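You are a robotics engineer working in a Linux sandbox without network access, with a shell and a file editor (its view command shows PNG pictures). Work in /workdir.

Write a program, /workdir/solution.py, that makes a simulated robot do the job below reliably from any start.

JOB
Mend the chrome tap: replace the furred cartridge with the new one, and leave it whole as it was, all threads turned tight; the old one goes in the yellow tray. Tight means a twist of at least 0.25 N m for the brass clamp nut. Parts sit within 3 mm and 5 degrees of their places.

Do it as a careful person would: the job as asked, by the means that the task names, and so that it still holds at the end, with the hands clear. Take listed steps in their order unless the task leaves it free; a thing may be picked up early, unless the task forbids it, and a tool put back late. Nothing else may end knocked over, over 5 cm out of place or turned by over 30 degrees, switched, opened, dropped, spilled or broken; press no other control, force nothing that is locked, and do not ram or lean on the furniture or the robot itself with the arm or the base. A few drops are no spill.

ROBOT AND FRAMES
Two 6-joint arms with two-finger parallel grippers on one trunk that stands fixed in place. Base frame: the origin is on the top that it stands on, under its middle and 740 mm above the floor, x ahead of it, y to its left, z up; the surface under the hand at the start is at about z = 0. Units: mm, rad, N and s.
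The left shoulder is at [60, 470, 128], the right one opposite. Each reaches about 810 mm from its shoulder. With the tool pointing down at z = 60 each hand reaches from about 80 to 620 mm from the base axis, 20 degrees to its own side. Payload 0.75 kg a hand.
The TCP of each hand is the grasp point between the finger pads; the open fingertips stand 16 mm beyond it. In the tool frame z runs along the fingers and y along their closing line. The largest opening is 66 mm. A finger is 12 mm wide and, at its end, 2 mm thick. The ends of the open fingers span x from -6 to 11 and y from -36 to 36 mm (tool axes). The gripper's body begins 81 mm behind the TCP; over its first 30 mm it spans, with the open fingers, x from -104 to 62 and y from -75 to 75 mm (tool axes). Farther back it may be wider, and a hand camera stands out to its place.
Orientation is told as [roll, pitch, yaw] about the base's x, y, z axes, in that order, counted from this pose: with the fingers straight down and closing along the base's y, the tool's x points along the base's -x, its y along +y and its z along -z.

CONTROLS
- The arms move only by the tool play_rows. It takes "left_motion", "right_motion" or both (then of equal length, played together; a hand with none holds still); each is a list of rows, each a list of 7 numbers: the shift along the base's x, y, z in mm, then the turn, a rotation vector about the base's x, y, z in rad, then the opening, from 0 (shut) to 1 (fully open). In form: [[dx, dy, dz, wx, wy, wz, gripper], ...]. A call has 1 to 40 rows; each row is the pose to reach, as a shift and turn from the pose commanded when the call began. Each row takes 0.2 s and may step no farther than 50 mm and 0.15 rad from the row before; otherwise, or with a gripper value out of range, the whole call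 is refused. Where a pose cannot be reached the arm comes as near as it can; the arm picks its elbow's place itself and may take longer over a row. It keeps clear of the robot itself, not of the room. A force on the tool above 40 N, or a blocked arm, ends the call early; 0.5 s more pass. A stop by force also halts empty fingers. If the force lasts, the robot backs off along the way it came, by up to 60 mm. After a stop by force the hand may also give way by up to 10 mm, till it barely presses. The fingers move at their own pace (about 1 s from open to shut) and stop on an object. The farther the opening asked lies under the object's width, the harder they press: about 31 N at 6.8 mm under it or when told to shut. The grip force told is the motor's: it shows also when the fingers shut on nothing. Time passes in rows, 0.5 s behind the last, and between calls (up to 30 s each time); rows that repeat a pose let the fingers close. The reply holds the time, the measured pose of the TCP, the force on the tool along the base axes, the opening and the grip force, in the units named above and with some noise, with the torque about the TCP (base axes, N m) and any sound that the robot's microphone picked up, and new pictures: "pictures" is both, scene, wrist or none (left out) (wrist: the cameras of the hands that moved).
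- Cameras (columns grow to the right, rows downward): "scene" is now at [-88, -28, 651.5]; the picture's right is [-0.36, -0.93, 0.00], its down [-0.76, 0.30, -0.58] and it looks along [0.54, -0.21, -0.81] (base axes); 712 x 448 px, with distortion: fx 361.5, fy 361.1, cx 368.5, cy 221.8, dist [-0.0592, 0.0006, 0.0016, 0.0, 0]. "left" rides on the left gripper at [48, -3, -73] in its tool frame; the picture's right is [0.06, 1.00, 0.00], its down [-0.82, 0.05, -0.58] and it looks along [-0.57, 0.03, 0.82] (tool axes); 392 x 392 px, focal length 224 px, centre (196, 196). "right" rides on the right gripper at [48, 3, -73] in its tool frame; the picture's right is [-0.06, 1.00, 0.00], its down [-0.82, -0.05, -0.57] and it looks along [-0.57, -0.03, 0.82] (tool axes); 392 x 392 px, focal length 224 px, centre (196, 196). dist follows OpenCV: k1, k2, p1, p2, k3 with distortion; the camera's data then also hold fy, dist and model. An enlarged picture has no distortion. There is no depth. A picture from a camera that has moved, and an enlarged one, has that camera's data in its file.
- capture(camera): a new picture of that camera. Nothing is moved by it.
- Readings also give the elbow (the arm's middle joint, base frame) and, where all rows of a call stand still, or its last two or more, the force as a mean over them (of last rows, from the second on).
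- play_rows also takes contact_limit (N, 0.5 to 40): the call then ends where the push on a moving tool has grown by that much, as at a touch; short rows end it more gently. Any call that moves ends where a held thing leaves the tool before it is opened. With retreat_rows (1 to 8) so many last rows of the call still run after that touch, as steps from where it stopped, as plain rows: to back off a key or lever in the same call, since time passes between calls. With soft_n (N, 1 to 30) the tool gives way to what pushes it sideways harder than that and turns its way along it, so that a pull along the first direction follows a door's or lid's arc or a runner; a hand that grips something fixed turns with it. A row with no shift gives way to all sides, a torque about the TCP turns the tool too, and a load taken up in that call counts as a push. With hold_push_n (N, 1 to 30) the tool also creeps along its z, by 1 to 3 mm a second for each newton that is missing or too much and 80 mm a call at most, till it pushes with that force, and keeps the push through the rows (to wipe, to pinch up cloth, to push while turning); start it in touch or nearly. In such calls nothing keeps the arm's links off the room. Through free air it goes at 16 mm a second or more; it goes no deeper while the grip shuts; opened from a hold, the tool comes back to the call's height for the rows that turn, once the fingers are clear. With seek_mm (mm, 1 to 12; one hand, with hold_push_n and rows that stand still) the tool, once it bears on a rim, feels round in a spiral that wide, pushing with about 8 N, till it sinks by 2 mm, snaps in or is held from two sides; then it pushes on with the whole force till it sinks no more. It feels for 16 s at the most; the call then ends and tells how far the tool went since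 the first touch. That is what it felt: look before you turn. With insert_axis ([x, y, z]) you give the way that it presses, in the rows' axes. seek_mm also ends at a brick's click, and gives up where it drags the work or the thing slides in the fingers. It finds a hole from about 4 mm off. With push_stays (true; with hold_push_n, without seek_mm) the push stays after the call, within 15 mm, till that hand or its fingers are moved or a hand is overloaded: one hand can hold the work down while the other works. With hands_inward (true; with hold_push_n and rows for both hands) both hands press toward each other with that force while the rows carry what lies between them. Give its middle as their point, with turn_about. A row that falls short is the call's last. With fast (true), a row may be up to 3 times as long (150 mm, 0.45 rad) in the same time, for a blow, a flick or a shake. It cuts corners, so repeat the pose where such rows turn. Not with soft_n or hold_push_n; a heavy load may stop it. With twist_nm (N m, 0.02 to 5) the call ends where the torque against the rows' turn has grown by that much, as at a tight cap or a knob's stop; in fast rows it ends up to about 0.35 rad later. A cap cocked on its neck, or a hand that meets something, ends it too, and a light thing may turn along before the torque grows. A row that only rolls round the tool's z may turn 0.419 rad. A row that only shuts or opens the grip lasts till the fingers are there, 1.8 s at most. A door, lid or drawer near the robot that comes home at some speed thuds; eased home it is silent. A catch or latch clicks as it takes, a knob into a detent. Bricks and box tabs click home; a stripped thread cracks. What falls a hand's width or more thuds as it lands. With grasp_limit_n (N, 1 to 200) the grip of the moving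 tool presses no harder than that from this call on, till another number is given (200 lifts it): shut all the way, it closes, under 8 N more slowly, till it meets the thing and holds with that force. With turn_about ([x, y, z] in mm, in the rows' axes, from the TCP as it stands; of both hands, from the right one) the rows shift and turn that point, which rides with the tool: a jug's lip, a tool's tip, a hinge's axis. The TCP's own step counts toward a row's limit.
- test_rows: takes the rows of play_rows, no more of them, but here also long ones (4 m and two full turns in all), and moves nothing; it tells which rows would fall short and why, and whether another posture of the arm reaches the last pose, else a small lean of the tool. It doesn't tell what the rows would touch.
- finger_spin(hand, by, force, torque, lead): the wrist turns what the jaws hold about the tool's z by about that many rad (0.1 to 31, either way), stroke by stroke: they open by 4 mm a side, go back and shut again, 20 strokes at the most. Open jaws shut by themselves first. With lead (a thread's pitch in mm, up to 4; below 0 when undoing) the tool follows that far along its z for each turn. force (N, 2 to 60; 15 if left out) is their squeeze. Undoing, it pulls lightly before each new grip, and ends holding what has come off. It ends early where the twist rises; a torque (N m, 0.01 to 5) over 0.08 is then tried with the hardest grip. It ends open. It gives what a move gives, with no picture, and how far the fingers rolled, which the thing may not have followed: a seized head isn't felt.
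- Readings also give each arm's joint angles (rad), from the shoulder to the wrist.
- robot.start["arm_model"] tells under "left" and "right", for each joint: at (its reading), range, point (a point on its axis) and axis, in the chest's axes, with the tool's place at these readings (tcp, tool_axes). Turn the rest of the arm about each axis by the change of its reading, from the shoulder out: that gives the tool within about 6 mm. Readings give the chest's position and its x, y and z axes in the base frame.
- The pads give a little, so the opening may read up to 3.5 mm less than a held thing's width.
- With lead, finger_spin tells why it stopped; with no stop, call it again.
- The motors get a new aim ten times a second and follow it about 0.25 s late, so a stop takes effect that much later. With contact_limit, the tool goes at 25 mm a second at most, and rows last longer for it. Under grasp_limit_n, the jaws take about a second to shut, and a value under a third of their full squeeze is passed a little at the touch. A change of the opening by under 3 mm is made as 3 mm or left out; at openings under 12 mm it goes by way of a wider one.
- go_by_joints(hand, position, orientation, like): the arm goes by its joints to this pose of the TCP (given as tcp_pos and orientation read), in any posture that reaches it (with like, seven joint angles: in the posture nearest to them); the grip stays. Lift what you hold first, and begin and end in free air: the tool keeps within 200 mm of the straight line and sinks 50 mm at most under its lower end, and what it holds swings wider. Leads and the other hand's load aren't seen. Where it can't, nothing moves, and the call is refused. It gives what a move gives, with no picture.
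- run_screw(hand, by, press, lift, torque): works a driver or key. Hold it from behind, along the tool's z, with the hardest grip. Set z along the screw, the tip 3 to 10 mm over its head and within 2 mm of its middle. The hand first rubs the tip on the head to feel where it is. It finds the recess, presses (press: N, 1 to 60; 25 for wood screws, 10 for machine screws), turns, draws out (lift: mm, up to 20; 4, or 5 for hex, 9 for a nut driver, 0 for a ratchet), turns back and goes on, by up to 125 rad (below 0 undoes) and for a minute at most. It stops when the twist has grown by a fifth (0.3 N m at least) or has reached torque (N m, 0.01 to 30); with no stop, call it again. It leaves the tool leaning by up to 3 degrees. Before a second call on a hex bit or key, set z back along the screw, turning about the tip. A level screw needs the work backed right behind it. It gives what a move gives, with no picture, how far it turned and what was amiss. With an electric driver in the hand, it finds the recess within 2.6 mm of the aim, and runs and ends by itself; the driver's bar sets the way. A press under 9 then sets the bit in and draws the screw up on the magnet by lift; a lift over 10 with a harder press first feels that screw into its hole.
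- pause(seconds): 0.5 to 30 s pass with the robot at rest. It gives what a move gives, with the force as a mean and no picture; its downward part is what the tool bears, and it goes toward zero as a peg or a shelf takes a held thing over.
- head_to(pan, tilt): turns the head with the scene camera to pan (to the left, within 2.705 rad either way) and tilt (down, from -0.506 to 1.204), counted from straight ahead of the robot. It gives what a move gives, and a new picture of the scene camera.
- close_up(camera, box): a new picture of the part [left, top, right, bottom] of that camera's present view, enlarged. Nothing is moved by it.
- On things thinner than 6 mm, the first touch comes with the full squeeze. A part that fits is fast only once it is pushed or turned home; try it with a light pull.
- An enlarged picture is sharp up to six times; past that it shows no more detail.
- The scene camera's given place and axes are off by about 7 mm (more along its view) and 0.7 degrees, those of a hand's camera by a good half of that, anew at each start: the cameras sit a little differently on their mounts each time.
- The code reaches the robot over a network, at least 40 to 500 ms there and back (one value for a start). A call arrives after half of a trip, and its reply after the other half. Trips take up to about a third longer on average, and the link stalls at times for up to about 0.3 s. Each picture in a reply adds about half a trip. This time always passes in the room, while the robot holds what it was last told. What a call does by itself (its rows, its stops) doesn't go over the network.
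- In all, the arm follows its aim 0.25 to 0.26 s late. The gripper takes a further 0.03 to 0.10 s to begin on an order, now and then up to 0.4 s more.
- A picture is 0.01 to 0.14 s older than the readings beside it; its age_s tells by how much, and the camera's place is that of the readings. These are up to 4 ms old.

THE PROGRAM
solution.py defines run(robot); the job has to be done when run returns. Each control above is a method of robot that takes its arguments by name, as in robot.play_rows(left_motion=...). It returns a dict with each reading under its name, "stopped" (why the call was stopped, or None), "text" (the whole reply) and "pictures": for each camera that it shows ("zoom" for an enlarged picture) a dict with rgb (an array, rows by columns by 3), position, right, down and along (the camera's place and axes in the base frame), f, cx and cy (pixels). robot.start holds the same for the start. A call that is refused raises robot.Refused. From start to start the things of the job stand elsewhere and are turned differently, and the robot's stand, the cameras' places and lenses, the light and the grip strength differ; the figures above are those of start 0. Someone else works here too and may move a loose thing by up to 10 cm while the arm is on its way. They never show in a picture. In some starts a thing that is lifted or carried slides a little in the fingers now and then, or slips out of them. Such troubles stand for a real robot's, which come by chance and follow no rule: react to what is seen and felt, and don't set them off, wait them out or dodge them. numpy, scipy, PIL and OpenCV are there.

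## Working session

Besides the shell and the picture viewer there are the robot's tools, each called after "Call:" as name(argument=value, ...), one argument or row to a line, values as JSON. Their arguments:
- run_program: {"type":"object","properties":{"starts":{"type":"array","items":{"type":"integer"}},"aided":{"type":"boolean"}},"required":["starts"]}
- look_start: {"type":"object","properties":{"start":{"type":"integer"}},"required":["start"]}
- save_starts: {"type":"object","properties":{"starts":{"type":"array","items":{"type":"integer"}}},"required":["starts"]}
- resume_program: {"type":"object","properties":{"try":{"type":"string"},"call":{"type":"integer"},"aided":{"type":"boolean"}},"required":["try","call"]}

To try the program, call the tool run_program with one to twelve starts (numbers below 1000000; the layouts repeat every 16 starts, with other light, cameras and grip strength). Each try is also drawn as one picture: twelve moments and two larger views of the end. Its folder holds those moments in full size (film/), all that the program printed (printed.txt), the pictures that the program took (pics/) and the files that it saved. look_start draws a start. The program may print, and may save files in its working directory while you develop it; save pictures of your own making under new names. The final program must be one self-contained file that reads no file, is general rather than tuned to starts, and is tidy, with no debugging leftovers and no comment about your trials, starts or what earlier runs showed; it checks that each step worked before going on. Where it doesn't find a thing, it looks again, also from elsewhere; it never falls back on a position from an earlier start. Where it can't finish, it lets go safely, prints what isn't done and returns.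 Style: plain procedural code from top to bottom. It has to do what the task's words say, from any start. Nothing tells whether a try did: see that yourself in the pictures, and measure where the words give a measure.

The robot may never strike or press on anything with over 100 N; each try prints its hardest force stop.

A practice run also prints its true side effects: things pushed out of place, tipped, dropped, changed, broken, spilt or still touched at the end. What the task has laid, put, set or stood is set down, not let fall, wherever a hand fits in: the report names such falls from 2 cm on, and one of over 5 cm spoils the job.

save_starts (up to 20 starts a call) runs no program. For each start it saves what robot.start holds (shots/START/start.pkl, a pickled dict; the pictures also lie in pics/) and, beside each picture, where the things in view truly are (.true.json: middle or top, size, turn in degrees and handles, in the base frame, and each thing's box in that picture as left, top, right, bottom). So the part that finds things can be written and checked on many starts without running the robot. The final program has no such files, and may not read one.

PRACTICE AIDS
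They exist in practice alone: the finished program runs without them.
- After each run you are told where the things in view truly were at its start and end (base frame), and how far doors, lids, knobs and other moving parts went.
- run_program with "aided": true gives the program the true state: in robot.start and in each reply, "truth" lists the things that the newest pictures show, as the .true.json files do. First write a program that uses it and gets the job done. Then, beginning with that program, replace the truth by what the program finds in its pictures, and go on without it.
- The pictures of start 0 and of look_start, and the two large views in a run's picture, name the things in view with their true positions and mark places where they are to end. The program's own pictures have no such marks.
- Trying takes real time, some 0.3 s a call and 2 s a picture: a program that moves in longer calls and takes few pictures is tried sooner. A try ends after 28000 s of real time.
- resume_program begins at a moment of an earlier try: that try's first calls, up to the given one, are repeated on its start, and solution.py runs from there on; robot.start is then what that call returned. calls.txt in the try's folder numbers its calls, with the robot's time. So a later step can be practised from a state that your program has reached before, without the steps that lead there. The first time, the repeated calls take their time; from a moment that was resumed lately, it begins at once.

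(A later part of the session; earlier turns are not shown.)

```bash
cd /workdir/dev; cat shapes.py parts.py
```

```text
# Each part is told from the middle of its top face: arcs are (radius, height, from, to) in degrees from the
# side that faces the camera, flanks (radius, bottom, top); seat is the top's height on the tap, hold the
# height of the pads' middle, width what the gripper reads on it.
PARTS = dict(
    lever=dict(arcs=[(22.2, 0, -60, 60), (24.25, -2, 0, 360)], dots=[-6.13, 6.13], radius=24, height=26, tint=(.17, 0),
               hold=-5, width=46.7, meets=184, guided=174, seat=165, slack=5, place=(-95, 235)),
    shroud=dict(arcs=[(25.25, 0, 0, 360), (9.8, 0, 0, 360)], radius=25, height=38, tint=(.17, 0),
                hold=-14, width=48.7, meets=171, guided=142, seat=139, slack=6, place=(0, 235)),
    nut=dict(arcs=[(21.25, 0, 0, 360), (9.6, 0, 0, 360)], radius=21, height=27, tint=(.37, -.57),
             hold=-5, width=40.3, meets=162, guided=139, seat=133, slack=7, place=(-50, 150)),
    ring=dict(arcs=[(16.15, 0, 0, 360), (16.15, -9, -65, 65), (9.6, -1, -70, 70), (9.5, -8, 130, 230)], radius=16, height=9, tint=(1.1, -.17),
              hold=8, width=30., meets=160, guided=147, seat=129, slack=3, place=(35, 145)),
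    cartridge=dict(arcs=[(12.5, -23.3, -100, 100), (12.5, -61, -70, 70), (9, -23.3, -70, 70), (9, -.7, -100, 100)],
                   flanks=[(12.5, -61, -23.3), (9, -23.3, -1)], radius=14, height=65.5, tint=(-.55, .65),
                   hold=-3, width=16.5, meets=179, guided=168, seat=143.5, slack=9),
    stem=dict(arcs=[(12.5, -23.3, -90, 90), (9, -23.3, -70, 70), (9, -.7, -110, 110)], boxes=[(4.2, 4.2, 13.8)], seat=143.5),
    tray=dict(boxes=[(45, 55, 0), (40, 50, 0)], radius=48, height=30, tint=(.45, -1.)))


def outline_of(part, P, eye):
    """The edges that a part at the pose P shows to an eye."""
    x, y, _ = apply(inv(P), eye)
    round_edges = [circle(r, z, a, b, int(np.clip(r * (b - a) / 100, 16, 70))) for r, z, a, b in part.get('arcs', [])]
    for r, low, high in part.get('flanks', []):
        a = np.arccos(r / max(r, np.hypot(x, y)))
        round_edges += [line([r * np.cos(a), side * r * np.sin(a), low], [r * np.cos(a), side * r * np.sin(a), high], int((high - low) / 2)) for side in (-1, 1)]
    fixed = [circle(3, 0, n=20) + [0, y, 0, 0, 0, 0] for y in part.get('dots', [])]
    for a, b, z in part.get('boxes', []):
        corners = [(a, b, z), (-a, b, z), (-a, -b, z), (a, -b, z)]
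        fixed += [line(corners[i - 1], corners[i]) for i in range(4)]
    facing = P @ small([0, 0, 0, 0, 0, np.arctan2(y, x)])
    return np.vstack([np.c_[apply(Q, edge[:, :3]), edge[:, 3:] @ Q[:3, :3].T] for Q, edges in ((facing, round_edges), (P, fixed)) for edge in edges])


def grid(reach, step):
    axes = [np.arange(-np.ceil(r / step), np.ceil(r / step) + 1) * step for r in reach]
    return np.stack(np.meshgrid(*axes), -1).reshape(-1, len(reach))


def scan(pic, slope, outline, shifts):
    """How well an outline lies on the picture's edges at each of these shifts."""
    scores = []
    for some in np.array_split(shifts, len(shifts) // 2000 + 1):
        px, normal = drawn(lens(pic), pic['T'], outline + np.c_[some, 0 * some][:, None])
        scores.append(np.minimum(edge_strength(slope, px, normal) / .25, 1).mean(1))
    return np.concatenate(scores)


def fit_part(pic, part, guess, reach, turn=(0, 0, 0), turns=(0,)):
    """The pose of a part near the guess, and the share of its outline that was seen.

    It is sought within reach (mm along its own axes) and at each of the turns; turn tells how freely it may then lean and turn.
    """
    K, eye = lens(pic), pic['T'][:3, 3]
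    scale = K[0, 0] / np.linalg.norm(guess[:3, 3] - eye)
    wide = np.array(reach) * (np.array(reach) > 1)
    step = max(2.5 / scale, (np.prod(2 * wide[wide > 0]) * len(turns) / 20000) ** (1 / (wide > 0).sum()))
    shifts, slope = grid(wide, step) @ guess[:3, :3].T, slopes(pic, .8 * step * scale)
    scores = np.array([scan(pic, slope, outline_of(part, turned(guess, a), eye), shifts) for a in turns])
    i, j = np.unravel_index(np.argmax(scores), scores.shape)

    def placed(v):
        return turned(moved(guess, shifts[j]) @ small(np.r_[v[:5], 0]), turns[i] + np.degrees(v[5]))
    spread = np.maximum(np.r_[np.minimum(reach, 5), turn], [1e-3] * 3 + [1e-5] * 3)
    v, seen = fit_outline([(pic, lambda v: drawn(K, pic['T'], outline_of(part, placed(v), eye)))], spread, reaches=(4, 3, 2))
    return placed(v), seen


def colours_at(pic, P, points):
    return sample(cv2.blur(pic['rgb'].astype(np.float32), (5, 5)), project(lens(pic), pic['T'], apply(P, points)))


def colour_match(pic, name):
    """For places on and round the mat (x, y), how well a patch of the part's colour and size shows there."""
    part, middle, half = PARTS[name], np.array([-40., 0.]), np.array([230., 380.])
    z = MAT_Z + (25 if name == 'cartridge' else part['height'])
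    top = top_view(pic['rgb'], plane_to_pixels(lens(pic), moved(pic['T'], np.r_[-middle, 0]), z), half, .5)
    colour, shown = np.log((top[..., ::2] + 8) / (top[..., 1:2] + 8)), top.max(2) > 0
    y, x = np.mgrid[:len(top), :top.shape[1]] * 2 - half[::-1, None, None]
    on_mat = colour[shown & (np.abs(x) < 150) & (np.abs(y) < 280)]
    mat = np.median(on_mat[on_mat[:, 0] <= np.median(on_mat[:, 0])], 0) if len(on_mat) else 0
    like = shown * np.clip(1.3 - 1.7 * np.linalg.norm(colour - mat - part['tint'], axis=2) / np.linalg.norm(part['tint']), 0, 1)
    r = np.hypot(*np.mgrid[-32:33, -32:33]) * 2 - part['radius']
    inside, outside = r < 0, (r > 5) & (r < 15)
    return np.stack([x, y], -1) + middle, cv2.filter2D(like.astype(np.float32), -1, inside / inside.sum() - outside / outside.sum())


def colour_spots(pic, name):
    """The places where the part may be, by its colour, the likeliest first."""
    places, score = colour_match(pic, name)
    spots = []
    while len(spots) < 4 and score.max() > .15:
        spots.append(places[np.unravel_index(np.argmax(score), score.shape)])
        score[np.linalg.norm(places - spots[-1], axis=2) < 1.6 * PARTS[name]['radius']] = 0
    return spots
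PADS = 4.
YAW = -35.
STEM_TOP = 158.
THREAD_START = 137.5
PITCH = 1.5
TIGHT = .4
BESIDE = (-30, 110)
SLANT = dict(left=0., right=28.)
AWAY = dict(left=np.array([-30., 40., 30.]), right=np.array([-25., -40., 20.]))


def rest_pose(hand):
    return aimed([-130, 230, 220], -45) if hand == 'left' else aimed([-130, -330, 230], 30)


def upright(xy, z, turn=0.):
    return pose(rotation([0, 0, np.radians(turn)]), [xy[0], xy[1], z])


def at_height(T, z):
    return moved(T, [0, 0, z - T[2, 3]])


def heading(T):
    return np.degrees(np.arctan2(-T[0, 1], T[1, 1]))


def over(xy, z, yaw, tilt=0.):
    """Tool pose that has the middle of the pads over xy."""
    return aimed([xy[0], xy[1], z], yaw, tilt) @ pose(np.eye(3), [-PADS, 0, 0])


def holding(name, P, yaw, tilt=0.):
    """The tool pose that grips the part standing at P."""
    return over(P[:2, 3], P[2, 3] + PARTS[name]['hold'], yaw, tilt)


def grip(job, hand, opening):
    if opening:
        job[hand]['load'] = None
    play(job, hand, [np.zeros(6)], opening)
    return job['now'][hand + '_gripper_width']


def settle(job, hand, goal, within=1.5):
    for _ in range(4):
        miss = gap(goal, tool(job, hand))
        if np.linalg.norm(miss[:2]) < within and abs(miss[2]) < 1.7 * within and np.linalg.norm(miss[3:]) < .025:
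            return
        go(job, hand, goal)


def approach(job, hand, goal, step=14.):
    """Go straight up or down to the goal in short legs, righting the course after each."""
    for _ in range(3 + int(abs(tool(job, hand)[2, 3] - goal[2, 3]) / step)):
        rest = tool(job, hand)[2, 3] - goal[2, 3]
        if abs(rest) < 4:
            return
        go(job, hand, moved(goal, [0, 0, rest * (1 - 1 / np.ceil(abs(rest) / step))]), 7)


def creep(job, hand, goal, step=2.5):
    """Go straight up or down to the goal in small steps, righting the course at each; false if something is in the way."""
    way, least, idle = np.sign(gap(goal, tool(job, hand))[2]), np.inf, 0
    while True:
        miss = gap(goal, tool(job, hand))
        rest, resisted = way * miss[2], -way * job['now'][hand + '_contact_force'][2] > 8.5 + way
        least, idle = (rest, 0) if rest < least - 1 else (least, idle + 1)
        if rest < 1 or idle > (1 if resisted else 7):
            return rest < 1
        stride = min(step, rest + 1.5) * np.clip(1.8 - 2 * np.hypot(*miss[:2]) / step, .4, 1)
        play(job, hand, [row_for(job, hand, np.r_[.7 * np.clip(miss[:2], -3, 3), way * stride, np.clip(.4 * miss[3:], -.02, .02)])])


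def push_down(job, hand, force, rows=10):
    down = row_for(job, hand, np.array([0, 0, -10., 0, 0, 0]))[:3]
    play(job, hand, [np.zeros(6)] * rows, hold_push_n=force, insert_axis=(down / np.linalg.norm(down)).tolist())


def roll(job, angle, pitch=0., pace=.4, **options):
    """Roll the left hand about its own axis, or the held part's, anticlockwise from above and along a thread of this pitch."""
    up, n = -job['left']['axis'], int(np.ceil(abs(angle) / pace))
    if job['left']['grip'] == 0:
        options['turn_about'] = (PADS * read_pose(job, 'left')[:3, 0]).tolist()
    return play(job, 'left', [np.r_[up * pitch / (2 * np.pi), up] * angle * (i + 1) / n for i in range(n)], **options)['stopped'] or ''


def wind_to(job, angle):
    """Roll the open left hand till its last joint reads angle; a wobble on the way shows where that joint's axis lies."""
    arm, whole = job['left'], angle - joints(job, 'left')[5]
    legs = int(np.ceil(abs(whole) / 3.2))
    for _ in range(legs):
        before = read_pose(job, 'left')[:3, 2]
        roll(job, whole / legs)
        wobble = read_pose(job, 'left')[:3, 2] - before
        if np.linalg.norm(wobble) > .025 and abs(whole) > 1.5:
            R = rotation(-arm['axis'] * whole / legs)
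            axis = arm['axis'] + R @ np.linalg.pinv(R - np.eye(3), 1e-3) @ wobble
            arm['axis'] = axis / np.linalg.norm(axis)


def take_hold(job, hand, name, P):
    """Shut the fingers on the part that stands at P; true if they have it."""
    arm = job[hand]
    width = grip(job, hand, 0)
    T = tool(job, hand)
    arm['load'], arm['held'] = name, inv(T) @ upright(P[:2, 3], P[2, 3], heading(P if name == 'lever' else T))
    arm['held'][1, 3] = 0
    job['places'].pop(name, None)
    return abs(width - PARTS[name]['width']) < 3


def part_at(job, hand):
    return tool(job, hand) @ job[hand]['held']


def check_hold(job, hand):
    name = job[hand]['load']
    if 'left the tool' in job['now']['text'] or job['now'][hand + '_gripper_width'] < PARTS[name]['width'] - 6:
        job['places'][name] = part_at(job, hand)
        raise Slipped('the %s slipped out of the fingers' % name)


def see_held(job, hand):
    """Measure how the part lies in the fingers."""
    check_hold(job, hand)
    arm = job[hand]
    pic, part = look(job, hand), PARTS[arm['load']]
    turn = np.degrees(np.arctan2(*arm['held'][1, :2]))
    guess, freedom = turned(part_at(job, hand), -turn), (.02, .1, .1 * ('dots' in part))
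    fits = [fit_part(pic, part, guess, (10, 2, 10), freedom, [turn])]
    if fits[0][1] < .7:
        fits += [fit_part(pic, part, guess @ small([0, 0, 0, 0, lean, 0]), (12, 2, 14), freedom, [turn]) for lean in (-.15, .15, -.3, .3)]
    P, seen = max(fits, key=lambda fit: fit[1])
    if seen > .55:
        arm['held'] = inv(tool(job, hand)) @ P
    return pic


def carrying(job, hand, P):
    """The tool pose that has the held part at P."""
    return P @ inv(job[hand]['held'])


def carry(job, hand, P, pace=25.):
    go(job, hand, carrying(job, hand, P), pace)
    check_hold(job, hand)


def lift_clear(job, hand):
    """Lift the held part straight up till it is clear of the tap."""
    name, start = job[hand]['load'], tool(job, hand)
    part = PARTS[name]
    clear = part['meets'] + 15 if name == 'cartridge' else STEM_TOP + part['height'] + 12
    for _ in range(3):
        offset = tool(job, hand)[2, 3] - part_at(job, hand)[2, 3]
        if part_at(job, hand)[2, 3] < part['meets'] - 3:
            creep(job, hand, at_height(start, part['meets'] + offset), 5)
        if part_at(job, hand)[2, 3] < clear:
            approach(job, hand, at_height(start, clear + offset))
        see_held(job, hand)
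        if part_at(job, hand)[2, 3] > clear - 6:
            return
    raise Slipped('the %s does not lift off' % name)


def push_home(job, hand, turn):
    """Lower the held part over the tap's axis till it is on its seat, or nearly; false if it will not go."""
    part, tilt = PARTS[job[hand]['load']], job[hand]['held'][0, 2]
    for offset in ((0, 0), (0, 0), (.8, .6), (-.8, -.6), (.6, -.8), (-.6, .8)):
        xy = job['axis'] + offset
        carry(job, hand, upright(xy, part['meets'] + 16, turn), 7)
        see_held(job, hand)
        if creep(job, hand, carrying(job, hand, upright(xy, part['guided'], turn))) or part_at(job, hand)[2, 3] < part['guided'] + 3:
            push_down(job, hand, 8)
        see_held(job, hand)
        P = part_at(job, hand)
        if P[2, 3] < part['seat'] + part['slack'] and P[2, 2] > .99:
            return True
        approach(job, hand, moved(tool(job, hand), [0, 0, part['meets'] + 14 - P[2, 3]]))
        if abs(job[hand]['held'][0, 2] - tilt) > .14:
            break
    return False


def let_go(job, hand):
    """Open the hand and raise it; fingers that are shut on nothing rise first."""
    if job['now'][hand + '_gripper_width'] > 5:
        grip(job, hand, 1)
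    approach(job, hand, at_height(tool(job, hand), max(190, tool(job, hand)[2, 3])), 25)
    if job[hand]['grip'] < 1:
        grip(job, hand, 1)
    if hand == 'left' and abs(joints(job, hand)[5] - .4) > 1.5:
        wind_to(job, .4)


def come_near_tap(job):
    go(job, 'left', moved(over(job['axis'], 190, YAW), AWAY['left']), 30, 1.)


def leave_tap(job, hand):
    go(job, hand, moved(tool(job, hand), AWAY[hand]), 12)


def withdraw(job, hand):
    """Take the hand up and away to its place of rest."""
    here = tool(job, hand)
    if np.linalg.norm(gap(rest_pose(hand), here)[:3]) < 30:
        return
    if here[2, 3] < 185:
        approach(job, hand, at_height(here, 190), 25 if np.hypot(*here[:2, 3]) < 90 else 200)
    if np.hypot(*here[:2, 3]) < 40:
        leave_tap(job, hand)
    go(job, hand, rest_pose(hand), 30)


def see_on_tap(job, name, rise):
    """The pose of a part on the tap, at most rise above its seat; None if it is not made out from any of three sides."""
    guess = upright(job['axis'], PARTS[name]['seat'] + .4 * rise)
    for yaw in (YAW, YAW - 25, YAW + 25):
        go(job, 'left', over(job['axis'], 190, yaw), 20, 1.)
        P, seen = fit_part(look(job, 'left'), PARTS[name], guess, (3, 3, .6 * rise), (0, 0, .1 * (name == 'lever')))
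        if seen > .65:
            return P
    return None


def see_stem(job):
    """The pose of the cartridge in the tap, its y axis along the dark bar on its neck; None if it isn't made out."""
    wide = look(job, 'left')
    guess = upright(job['axis'], 146)
    middle = project(lens(wide), wide['T'], guess[:3, 3]) * 294 / 392 + VIEW[:2]
    pic = look(job, 'left', np.r_[middle - 65, middle + 65])
    P, seen = fit_part(pic, PARTS['stem'], guess, (4, 4, 3), (.01, .01, .05), range(0, 90, 6))
    eye = apply(inv(P), pic['T'][:3, 3])
    along_y, along_x = colours_at(pic, P, [(0, 6.3 * np.sign(eye[1]), 0), (6.3 * np.sign(eye[0]), 0, 0)]).sum(1)
    return turned(P, 90 * (along_x < along_y)) if seen > .65 else None


def see_on_mat(job, hand, name, xy, reach):
    pic, part = look(job, hand), PARTS[name]
    P, seen = fit_part(pic, part, upright(xy, MAT_Z + part['height']), (reach, reach, 0))
    if name == 'lever':
        P, seen = fit_part(pic, part, P, (2, 2, 0), (0, 0, .1), range(0, 180, 10))
        dots = colours_at(pic, P, [(0, y, 0) for y in part['dots']])
        P = turned(P, 180 * (dots[0, 0] > dots[1, 0]))
    places, score = colour_match(pic, name)
    tinted = score[np.linalg.norm(places - P[:2, 3], axis=2) < 20].max(initial=0) > .1
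    return P if seen > (.65 if tinted else .9) else None


def scene_view(job):
    """An enlarged picture of the mat from the scene camera, with the hands out of the way."""
    withdraw(job, 'left')
    withdraw(job, 'right')
    corners = [(x, y, z) for x in (-240, 140) for y in (-340, 340) for z in (0, 60)]
    pic = picture(job, 'scene', box_round(job['overview'], apply(inv(job['base'] @ told_pose(job['overview'])), corners), 1.59))
    pic['T'] = job['base'] @ told_pose(pic)
    return pic


def bearing(job, hand, xy):
    """The direction from the hand's shoulder to a place, in degrees."""
    x, y = np.array(xy) - apply(job['base'], job[hand]['points'][0])[:2]
    return np.degrees(np.arctan2(y, x))


def obstacles(job, name):
    """Points on the tops of the tap, its slab, the leaflet and the other parts that lie about."""
    points = [circle(25, 165), line((0, 10, 106), (-170, 10, 106)), line((0, -10, 106), (-170, -10, 106))]
    points += [line((-75, y, 33), (75, y, 33), 20) for y in (-98, 98)] + [line((134 + .7 * z, -200, z), (134 + .7 * z, 200, z), 30) for z in (20, 70, 120)]
    points = [p[:, :3] for p in points]
    for other, P in job['places'].items():
        if other != name:
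            points.append(apply(P, circle(PARTS[other]['radius'], 0)[:, :3]))
        if other == 'lever':
            points.append(apply(P, np.vstack([line((-28, y, 0), (-95, y, 0)) for y in (-7, 7)])[:, :3]))
    return np.vstack(points)


def clear_yaw(job, hand, name, P):
    """A yaw, as near the usual one as may be, at which the open hand gets down round the part at P."""
    usual = bearing(job, hand, P[:2, 3]) if hand == 'right' else YAW + heading(P) * (name == 'lever')
    points, levels, half = obstacles(job, name), [-81, -60, 15], min(33, PARTS[name]['width'] / 2 + 10)

    def merit(change):
        goal = holding(name, P, usual + change, SLANT[hand])
        x, y, z = apply(inv(goal), points).T
        room = np.max([z - 15, np.abs(y) - np.interp(z, levels, [75, half + 41, half + 2]),
                       x - np.interp(z, levels, [62, 40, 9]), np.interp(z, levels, [-104, -30, -1]) - x], 0)
        return min(room.min(), 7) - abs(change) / 100 - joints_for(job, hand, goal)[1]
    return usual + max((0, -15, 15, 55, 70, 85) if name == 'lever' else range(-90, 91, 15), key=merit)


def inspect(job, hand, name, xy):
    """Look at a place on the mat from above; the part's pose if it is there."""
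    above = holding(name, upright(xy, MAT_Z + PARTS[name]['height']), YAW if hand == 'left' else bearing(job, hand, xy), SLANT[hand])
    if joints_for(job, hand, at_height(above, 130))[1] > 5:
        return None
    here = tool(job, hand)
    if here[2, 3] < 110:
        go(job, hand, at_height(here, 130), 25)
    if here[2, 3] > 150 or abs(xy[1]) < 100:
        go(job, hand, at_height(above, 170 if abs(xy[1]) > 100 else 200), 30, 1.)
    go(job, hand, at_height(above, 125 if abs(xy[1]) > 70 else 190), 25, 1.)
    return see_on_mat(job, hand, name, xy, 30)


def find(job, hand, name):
    """The pose of a loose part: where it last was, or else where the scene camera or the hand's own shows its colour."""
    last = job['places'][name][:2, 3] if name in job['places'] else None
    P = None if last is None else inspect(job, hand, name, last)
    side = 1 if hand == 'left' else -1
    for station in (None, (-20, 190 * side), (-130, 190 * side)):
        if P is not None:
            break
        if station is None:
            pic = scene_view(job)
        else:
            withdraw(job, hand)
            go(job, hand, over(station, 215, -45 * side), 30)
            pic = look(job, hand, None)
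        for xy in colour_spots(pic, name):
            if P is None and all(np.linalg.norm(Q[:2, 3] - xy) > 25 for other, Q in job['places'].items() if other != name):
                P = inspect(job, hand, name, xy)
    if P is None:
        raise Trouble('the %s was not found' % name)
    job['places'][name] = P
    return P


def fetch(job, hand, name):
    """Find a loose part and lift it."""
    for _ in range(5):
        P = find(job, hand, name)
        yaw = clear_yaw(job, hand, name, P)
        if abs(yaw - heading(tool(job, hand))) > 20:
            go(job, hand, at_height(holding(name, P, yaw, SLANT[hand]), tool(job, hand)[2, 3]))
        go(job, hand, moved(holding(name, P, yaw, SLANT[hand]), [0, 0, 40]), 15, 1.)
        P = see_on_mat(job, hand, name, P[:2, 3], 10)
        if P is None:
            continue
        if name in ('ring', 'nut'):
            grip(job, hand, (PARTS[name]['width'] + 20) / 66)
        approach(job, hand, holding(name, P, yaw, SLANT[hand]))
        settle(job, hand, holding(name, P, yaw, SLANT[hand]), 1.3)
        if take_hold(job, hand, name, P):
            go(job, hand, moved(tool(job, hand), [0, 0, 50]), 12)
            see_held(job, hand)
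            return
        job['places'][name] = P
        grip(job, hand, (PARTS[name]['width'] + 18) / 67)
    raise Trouble('the fingers do not get hold of the ' + name)
```

```bash
cd /workdir/dev; cat steps.py devlog.py; cat lg.py tr.py lab.py
```

```text
def regrip_nut(job, top, angle):
    """Open, wind the last joint to angle and take the nut, whose top is at this height."""
    P = upright(job['axis'], top)
    for _ in range(3):
        if job['now']['left_gripper_width'] < 30:
            let_go(job, 'left')
            go(job, 'left', over(job['axis'], 190, YAW), 15)
            approach(job, 'left', holding('nut', P, YAW))
        grip(job, 'left', 1)
        settle(job, 'left', moved(holding('nut', P, heading(tool(job, 'left'))), [0, 0, 5]), 3)
        wind_to(job, angle)
        settle(job, 'left', holding('nut', P, heading(tool(job, 'left'))))
        if take_hold(job, 'left', 'nut', P):
            return
    raise Slipped('the fingers do not get hold of the nut')


def unscrew(job, top):
    for _ in range(9):
        regrip_nut(job, top, -2.6)
        if roll(job, 5.2, PITCH):
            continue
        top = min(top + 1.25, THREAD_START)
        if top > THREAD_START - .5 and creep(job, 'left', moved(tool(job, 'left'), [0, 0, 12])):
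            see_held(job, 'left')
            if part_at(job, 'left')[2, 3] > THREAD_START + 5:
                return
    raise Trouble('the nut does not come off its thread')


def take_off(job, name, P, attempt):
    part, goal = PARTS[name], holding(name, P, YAW, 20 * (name == 'lever'))
    if name == 'lever' or abs(heading(tool(job, 'left')) - YAW) > 10:
        go(job, 'left', at_height(goal, 190), 15)
    approach(job, 'left', goal)
    if name == 'nut':
        unscrew(job, P[2, 3])
    else:
        settle(job, 'left', goal)
        if not take_hold(job, 'left', name, P):
            raise Slipped('the fingers missed the ' + name)
    if name == 'lever':
        play(job, 'left', [np.array([0, 0, 45 + 10 * attempt, 0, 0, 0])], fast=attempt > 0)
        see_held(job, 'left')
        if part_at(job, 'left')[2, 3] < part['seat'] + 10:
            raise Slipped('the lever stayed on its stem')
    lift_clear(job, 'left')


def set_down(job, name):
    """Take the part in the left hand from over the tap to its place on the mat."""
    part = PARTS[name]
    turn = 0 if name == 'lever' else YAW
    leave_tap(job, 'left')
    if abs(joints(job, 'left')[5] - .4) > 1.5:
        roll(job, .4 - joints(job, 'left')[5])
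    P = upright(part['place'], MAT_Z + part['height'], turn)
    carry(job, 'left', upright(BESIDE, 165 + part['height'], turn), 30)
    carry(job, 'left', moved(P, [0, 0, 70]), 30)
    carry(job, 'left', moved(P, [0, 0, 22]), 15)
    see_held(job, 'left')
    creep(job, 'left', carrying(job, 'left', moved(P, [0, 0, -1])), 5)
    job['places'][name] = at_height(part_at(job, 'left'), P[2, 3])
    grip(job, 'left', 1)
    go(job, 'left', moved(tool(job, 'left'), [0, 0, 80]), 20)
    go(job, 'left', over(BESIDE, 200, YAW), 30)


def strip(job, name, disturbed=False):
    """Take a part off the tap and lay it on the mat."""
    for attempt in range(6):
        come_near_tap(job)
        P = see_on_tap(job, name, 14 if attempt or disturbed else 0)
        if P is None and name in job['places']:
            return leave_tap(job, 'left')
        if P is None:
            raise Trouble('the %s is not to be seen on the tap' % name)
        if name in ('shroud', 'nut') and not (attempt or disturbed):
            job['axis'] = P[:2, 3]
        try:
            take_off(job, name, P, attempt)
            return set_down(job, name)
        except Slipped:
            let_go(job, 'left')
    raise Trouble('the %s does not come off' % name)


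def put_on(job, name):
    """Take the part in the left hand from the mat down on to the tap; false if it had to go back to the mat."""
    part = PARTS[name]
    turn = 0 if name == 'lever' else YAW
    clear = upright(job['axis'], STEM_TOP + part['height'] + 13, turn)
    carry(job, 'left', upright(BESIDE, 165 + part['height'], turn), 30)
    carry(job, 'left', moved(clear, AWAY['left']), 30)
    see_held(job, 'left')
    carry(job, 'left', clear, 12)
    if push_home(job, 'left', turn):
        return True
    lift_clear(job, 'left')
    set_down(job, name)
    return False


def tighten(job):
    """Run the nut down its thread, then turn it on slowly till it resists with well over the twist asked for."""
    rolled = 0.
    for stroke in range(10):
        regrip_nut(job, max(PARTS['nut']['seat'], THREAD_START - rolled * PITCH / (2 * np.pi)), 2.6)
        if not stroke:
            push_down(job, 'left', 4, 3)
        start, fast = joints(job, 'left')[5], rolled < 11
        stop = roll(job, -5.2 if fast else -3.9, PITCH, .4 if fast else .1, twist_nm=.25)
        rolled += start - joints(job, 'left')[5]
        if 'torque' in stop and rolled > 11:
            break
    else:
        raise Slipped('the nut does not run down its thread')
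    for attempt in range(6):
        regrip_nut(job, PARTS['nut']['seat'], .5 + .13 * attempt)
        if 'torque' in roll(job, -.5, pace=.025, twist_nm=TIGHT):
            return
    raise Slipped('the nut does not come tight')


def press_home(job, name):
    """Press the shroud or the lever down with the fingertips till it snaps in."""
    above = over(job['axis'], PARTS[name]['seat'] + 26, YAW)
    for attempt in range(4):
        if 'snap' in job['heard']:
            return
        grip(job, 'left', .45)
        approach(job, 'left', above)
        settle(job, 'left', above, 2)
        push_down(job, 'left', 30 if attempt else 24, 12)
        if attempt > 1 and 'snap' not in job['heard']:
            play(job, 'left', ramp(np.array([0, 0, -24., 0, 0, 0]), 3))
        approach(job, 'left', over(job['axis'], 193, YAW), 25)
    if 'snap' not in job['heard']:
        raise Slipped('the %s does not snap in' % name)


def check_seat(job, name, slack):
    P = see_on_tap(job, name, 14)
    if P is None or P[2, 3] > PARTS[name]['seat'] + slack:
        raise Slipped('the %s does not sit on the tap as it should' % name)


def refit(job, name):
    """Put a part back on the tap and make it fast."""
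    for _ in range(5):
        try:
            fetch(job, 'left', name)
            job['heard'] = ''
            if not put_on(job, name):
                continue
            if name == 'nut':
                tighten(job)
            let_go(job, 'left')
            if name in ('shroud', 'lever'):
                check_seat(job, name, PARTS[name]['slack'] + 2)
                press_home(job, name)
            check_seat(job, name, 2.5)
            return leave_tap(job, 'left')
        except Slipped:
            let_go(job, 'left')
            strip(job, name, True)
    raise Trouble('the %s does not go back on to the tap' % name)


def find_tray(job):
    pic = scene_view(job)
    fits = [fit_part(pic, PARTS['tray'], upright(xy, 39), (35, 35, 0), (0, 0, .05), range(-90, 90, 6)) for xy in colour_spots(pic, 'tray')[:2]]
    if not fits:
        raise Trouble('the yellow tray was not found')
    return max(fits, key=lambda fit: fit[1])[0]


def take_old(job):
    P = upright(job['axis'], PARTS['cartridge']['seat'])
    usual = bearing(job, 'right', job['axis'])
    go(job, 'right', moved(over(job['axis'], 190, usual, 35), 2 * AWAY['right']), 30, 1.)
    for yaw in (usual, usual - 10, usual + 10):
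        go(job, 'right', over(job['axis'], 190, yaw, 35), 20)
        if fit_part(look(job, 'right'), PARTS['stem'], P, (4, 4, 4), (0, 0, .03))[1] > .55:
            break
    else:
        raise Trouble('the old cartridge is not to be seen in the tap')
    approach(job, 'right', holding('cartridge', P, yaw, 35))
    settle(job, 'right', holding('cartridge', P, yaw, 35))
    if not take_hold(job, 'right', 'cartridge', P):
        raise Slipped('the fingers missed the old cartridge')
    lift_clear(job, 'right')
    leave_tap(job, 'right')


def lying_in(tray):
    return upright(tray[:2, 3], 50.5, 110 + heading(tray)) @ small([16, 0, 0, 0, np.radians(65), 0])


def lay_in_tray(job, tray):
    for _ in range(3):
        carry(job, 'right', upright([-100, -150], 190, 70), 30)
        carry(job, 'right', moved(lying_in(tray), [0, 0, 75]), 30)
        see_held(job, 'right')
        tray, seen = fit_part(look(job, 'right', None), PARTS['tray'], tray, (20, 20, 0), (0, 0, .05))
        if seen > .33:
            break
        tray = find_tray(job)
    else:
        raise Trouble('the yellow tray is not where it seemed to be')
    carry(job, 'right', moved(lying_in(tray), [0, 0, 25]), 12)
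    carry(job, 'right', moved(lying_in(tray), [0, 0, 10]), 8)
    push_down(job, 'right', 4, 8)
    grip(job, 'right', .55)
    go(job, 'right', moved(tool(job, 'right'), [0, 0, 90]), 15)


def remove_old(job):
    for _ in range(4):
        tray = find_tray(job)
        try:
            take_old(job)
            return lay_in_tray(job, tray)
        except Slipped:
            let_go(job, 'right')
    raise Trouble('the old cartridge does not come out')


def put_in(job):
    yaw = bearing(job, 'right', job['axis'])
    clear = upright(job['axis'], PARTS['cartridge']['meets'] + 18, yaw)
    carry(job, 'right', moved(clear, 2 * AWAY['right']), 30)
    carry(job, 'right', clear, 15)
    see_held(job, 'right')
    if not (push_home(job, 'right', yaw) or push_home(job, 'right', yaw - 10)):
        raise Trouble('the new cartridge does not go into the tap')
    let_go(job, 'right')
    withdraw(job, 'right')


def turn_home(job):
    """Turn the new cartridge till its tongue drops into the slot."""
    come_near_tap(job)
    yaw, pushes = YAW, 0
    for attempt in range(8):
        go(job, 'left', over(job['axis'], 188, yaw), 15)
        P = see_stem(job)
        if P is None:
            yaw = YAW + 15 * (-1) ** attempt
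            continue
        off = (heading(P) + 90) % 180 - 90
        if pushes and P[2, 3] < 145 + 1.5 * pushes and abs(off) < 2.5 + pushes / 2:
            return leave_tap(job, 'left')
        goal = over(job['axis'], 144, yaw)
        approach(job, 'left', goal)
        settle(job, 'left', goal, 1.2)
        grip(job, 'left', 0)
        roll(job, np.radians(-off), pace=.2)
        push_down(job, 'left', 5, 6)
        pushes += 1
        let_go(job, 'left')
    raise Trouble('the new cartridge does not drop into its slot')
import json, pickle, base64, zlib, traceback
np.set_printoptions(precision=3,suppress=True,linewidth=200)
JOB={}
class Logger:
    def __init__(s,robot,n=0):
        s.robot=robot;s.start=robot.start;s.Refused=robot.Refused;s.n=n-1;s.job=None;s.truth={};s.note('start',{},robot.start)
    def note(s,name,kw,r):
        s.n+=1
        d={k:v for k,v in r.items() if k!='pictures'}
        for c,p in r.get('pictures',{}).items():
            cv2.imwrite('p%03d_%s.png'%(s.n,c),p['rgb'][:,:,::-1]); d.setdefault('pics',{})[c]={k:v for k,v in p.items() if k!='rgb'}
        tr=r.get('truth') or []
        if r.get('pictures'): s.truth={}
        for t in (tr['things'] if isinstance(tr,dict) else tr):
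            if 'centre' in t: s.truth[t['name']]=t
        x={}
        j=s.job
        if j and 'left' in j and 'right' in j and 'base' in j:
            old=j['now']
            if 'left_tcp_pos' in r: j['now']=r
            for h in('left','right'): x[h]=tool(j,h);x[h+'_mount']=j[h]['mount']
            j['now']=old
        extra=[l[:110] for l in r.get('text','').split('\n') if l.startswith(('heard','stopped','left hand','right hand'))]
        if extra: say('!!',*extra)
        with open('log.jsonl','a') as f: f.write(json.dumps(dict(n=s.n,call=name,kw=kw,r=d,x=x),default=lambda o:np.array(o).tolist())+'\n')
        return r
    def __getattr__(s,name):
        return lambda **kw: s.note(name,kw,getattr(s.robot,name)(**kw))
def say(*a):
    with open('dev.txt','a') as f: print(JOB['robot'].n if JOB else 0,*a,file=f)
def show(job,t='',h='left'):
    r=job['now'];T=tool(job,h);e=np.degrees(Rot.from_matrix(T[:3,:3]@DOWN).as_euler('xyz'))
    say(t,'p',T[:3,3].round(1),'o',e.round(1),'F',r[h+'_contact_force'],'Tz',r[h+'_wrist_torque'][2],'w',r[h+'_gripper_width'],'q6 %.2f'%r[h+'_joint angles'][-1])
def save_state(job):
    j={k:v for k,v in job.items() if k not in('robot','now')}
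    for h in('left','right'): j[h]=dict(j[h],pic=None,views=[{k:v for k,v in w.items() if k!='pic'} for w in j[h]['views']])
    j['n']=job['robot'].n
    pickle.dump(j,open('state_%d.pkl'%job['robot'].n,'wb'))
def dev_job(robot):
    old=pickle.loads(zlib.decompress(base64.b64decode(STATE))) if STATE else {}
    robot=Logger(robot,old.pop("n",0));job=JOB;job.update(robot=robot,now=robot.start,axis=np.zeros(2),places={},heard='')
    job.update(old)
    robot.job=job
    return job
def truths(*names):
    return ' '.join('%s %s y%d t%d'%(k.split()[0][:3] if 'cartr' in k else '',[int(c) for c in t['centre']],t['yaw'],t['tilt']) for k,t in JOB['robot'].truth.items() if any(n in k for n in names))
def hook(name,before=None,after=None):
    if name not in globals(): return
    f=globals()[name]
    def g(*a,**k):
        if before: before(*a,**k)
        r=f(*a,**k)
        if after: after(r,*a,**k)
        return r
    globals()[name]=g
def _fit(r,pic,part,guess,reach,*a,**k):
    name=[k for k,v in PARTS.items() if v is part];name=name[0] if name else '?';P=r[0]
    say('  fit',name,tuple(reach),P[:3,3].round(1),'lean',np.degrees(P[:2,2]).round(1),'seen %.2f'%r[1],'| T',truths(dict(socket='body',stem='cartr').get(name,name)))
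hook('fit_part',after=_fit)
hook('see_held',after=lambda r,job,h:say('  held',job[h]['held'][:3,3].round(1),'yaw %.1f'%heading(part_at(job,h))))
hook('see_stem',after=lambda r,job:r is None or say('  stem yaw %.1f'%heading(r)))
hook('take_hold',after=lambda r,job,h,n,P:show(job,'grip '+n,h))
hook('push_down',after=lambda r,job,h,f,*a,**k:show(job,'push %s %s'%(f,k or ''),h))
hook('roll',after=lambda r,job,a,*b,**k:(job['now']['left_gripper_width']<50) and show(job,'roll %.2f'%a))
hook('calibrate',after=lambda r,job,h:len(job[h]['views'])>3 and say('calibration',h,round(r,2),len(job[h]['views'])))
hook('fit_outline',after=lambda r,views,*a,**k:len(views)==2 and say('fingers',r[0].round(3),round(r[1],2)))
for _n in 'strip set_down refit find put_on tighten press_home remove_old lay_in_tray put_in turn_home'.split():
    hook(_n,before=lambda job,*a,_n=_n,**k:(say('==',_n,*[x for x in a if isinstance(x,str)]),save_state(job)))
hook('clear_yaw',after=lambda r,*a:say('  yaw %.0f'%r))
hook('colour_spots',after=lambda r,pic,n:say('  spots',n,[q.round().tolist() for q in r]))
def _cm(r,pic,name):
    JOB_last[:]=[r]
JOB_last=[]
hook('colour_match',after=_cm)
hook('see_on_mat',after=lambda r,*a:r is None or say('  tint %.2f'%JOB_last[0][1][np.linalg.norm(JOB_last[0][0]-r[:2,3],axis=2)<20].max()))
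def _go(r,job,h,goal,pace=25.,*a,**k):
    with open('go.txt','a') as f: print(job['robot'].n,h,pace,*goal[:3,3].round(1),*gap(tool(job,h),goal).round(3),file=f)
hook('go',after=_go)
def _creep(r,job,h,goal,*a):
    say('  creep',r,job['robot'].n-JOB['n0'],'calls, miss',gap(goal,tool(job,h))[:3].round(1),'Fz',job['now'][h+'_contact_force'][2])
hook('creep',before=lambda *a:JOB.update(n0=JOB['robot'].n),after=_creep)
def _slip(self,*a):
    Exception.__init__(self,*a);say('!! SLIPPED',*a)
Slipped.__init__=_slip
import sys
from an import *
L=load(sys.argv[1]);a,b=int(sys.argv[2]),int(sys.argv[3]);h=sys.argv[4] if len(sys.argv)>4 else 'left'
for d in L:
    if a<=d['n']<=b:
        r=d['r'];kw=dict(d['kw']);m=kw.pop(h+'_motion',None)
        if h+'_tcp_pos' not in r or d['call']!='play_rows': print(d['n'],d['call']);continue
        T=np.array(d['x'][h]);e=np.degrees(Rot.from_matrix(T[:3,:3]@R0).as_euler('xyz'))
        print(d['n'],'cmd',None if m is None else (len(m),np.round(m[-1],2).tolist()),kw if m else '','->',T[:3,3].round(1),e.round(1),'F',r[h+'_contact_force'],'Tz',r[h+'_wrist_torque'][2],'w',r[h+'_gripper_width'],'q6',r[h+'_joint angles'][-1],(r['stopped'] or '')[:60])
import sys
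from an import *
L=load(sys.argv[1]);a,b=int(sys.argv[2]),int(sys.argv[3])
for d in L:
    t=d['r'].get('truth')
    if a<=d['n']<=b and t and d['r'].get('pics'):
        print(d['n'],[(x['name'][-9:],x['centre'],x['yaw'],x['tilt']) for x in t if 'centre' in x and any(k in x['name'] for k in sys.argv[4:])])
from an import *
import pickle,glob,os
for f in ('head','vis','edge','core','shapes','parts','steps'):
    if os.path.exists('/workdir/dev/%s.py'%f): exec(open('/workdir/dev/%s.py'%f).read())
def state(run):
    return pickle.load(open(sorted(glob.glob('/workdir/runs/%s/state_*.pkl'%run))[0],'rb'))
def shot(L,n,slab=None,hand='left'):
    d=[d for d in L if d['n']==n][0];p=rgb(list(d['r']['pics'].values())[0])
    p['tool']=np.array(d['x'][hand]);p['mount']=np.array(d['x'][hand+'_mount']);p['T']=p['tool']@p['mount'];p['width']=d['r'].get(hand+'_gripper_width')
    if slab:
        v=locate(slab,p,p['T'],False)
        if v and v['sigma']<.4: p['T']=v['T'];p['tool']=v['T']@inv(p['mount']);p['sigma']=v['sigma']
    return p
def overlay(p,pts,scale=2,col=(0,255,0),img=None):
    im=cv2.resize(p['rgb'][:,:,::-1],None,fx=scale,fy=scale,interpolation=cv2.INTER_CUBIC) if img is None else img
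    for q in pts:
        if np.all(np.abs(q)<5000): cv2.circle(im,tuple(np.round(((q+.5)*scale-.5)*16).astype(int).tolist()),16,col,-1,cv2.LINE_AA,4)
    return im
def sheet(ims,cols,w=None,out='/workdir/pics/a.png'):
    if w: ims=[cv2.resize(i,(w,int(i.shape[0]*w/i.shape[1])),interpolation=cv2.INTER_AREA) for i in ims]
    H=max(i.shape[0] for i in ims);W=max(i.shape[1] for i in ims);M=np.zeros((H*((len(ims)+cols-1)//cols),W*cols,3),np.uint8)
    for k,i in enumerate(ims): M[k//cols*H:k//cols*H+i.shape[0],k%cols*W:k%cols*W+i.shape[1]]=i
    cv2.imwrite(out,M)
```

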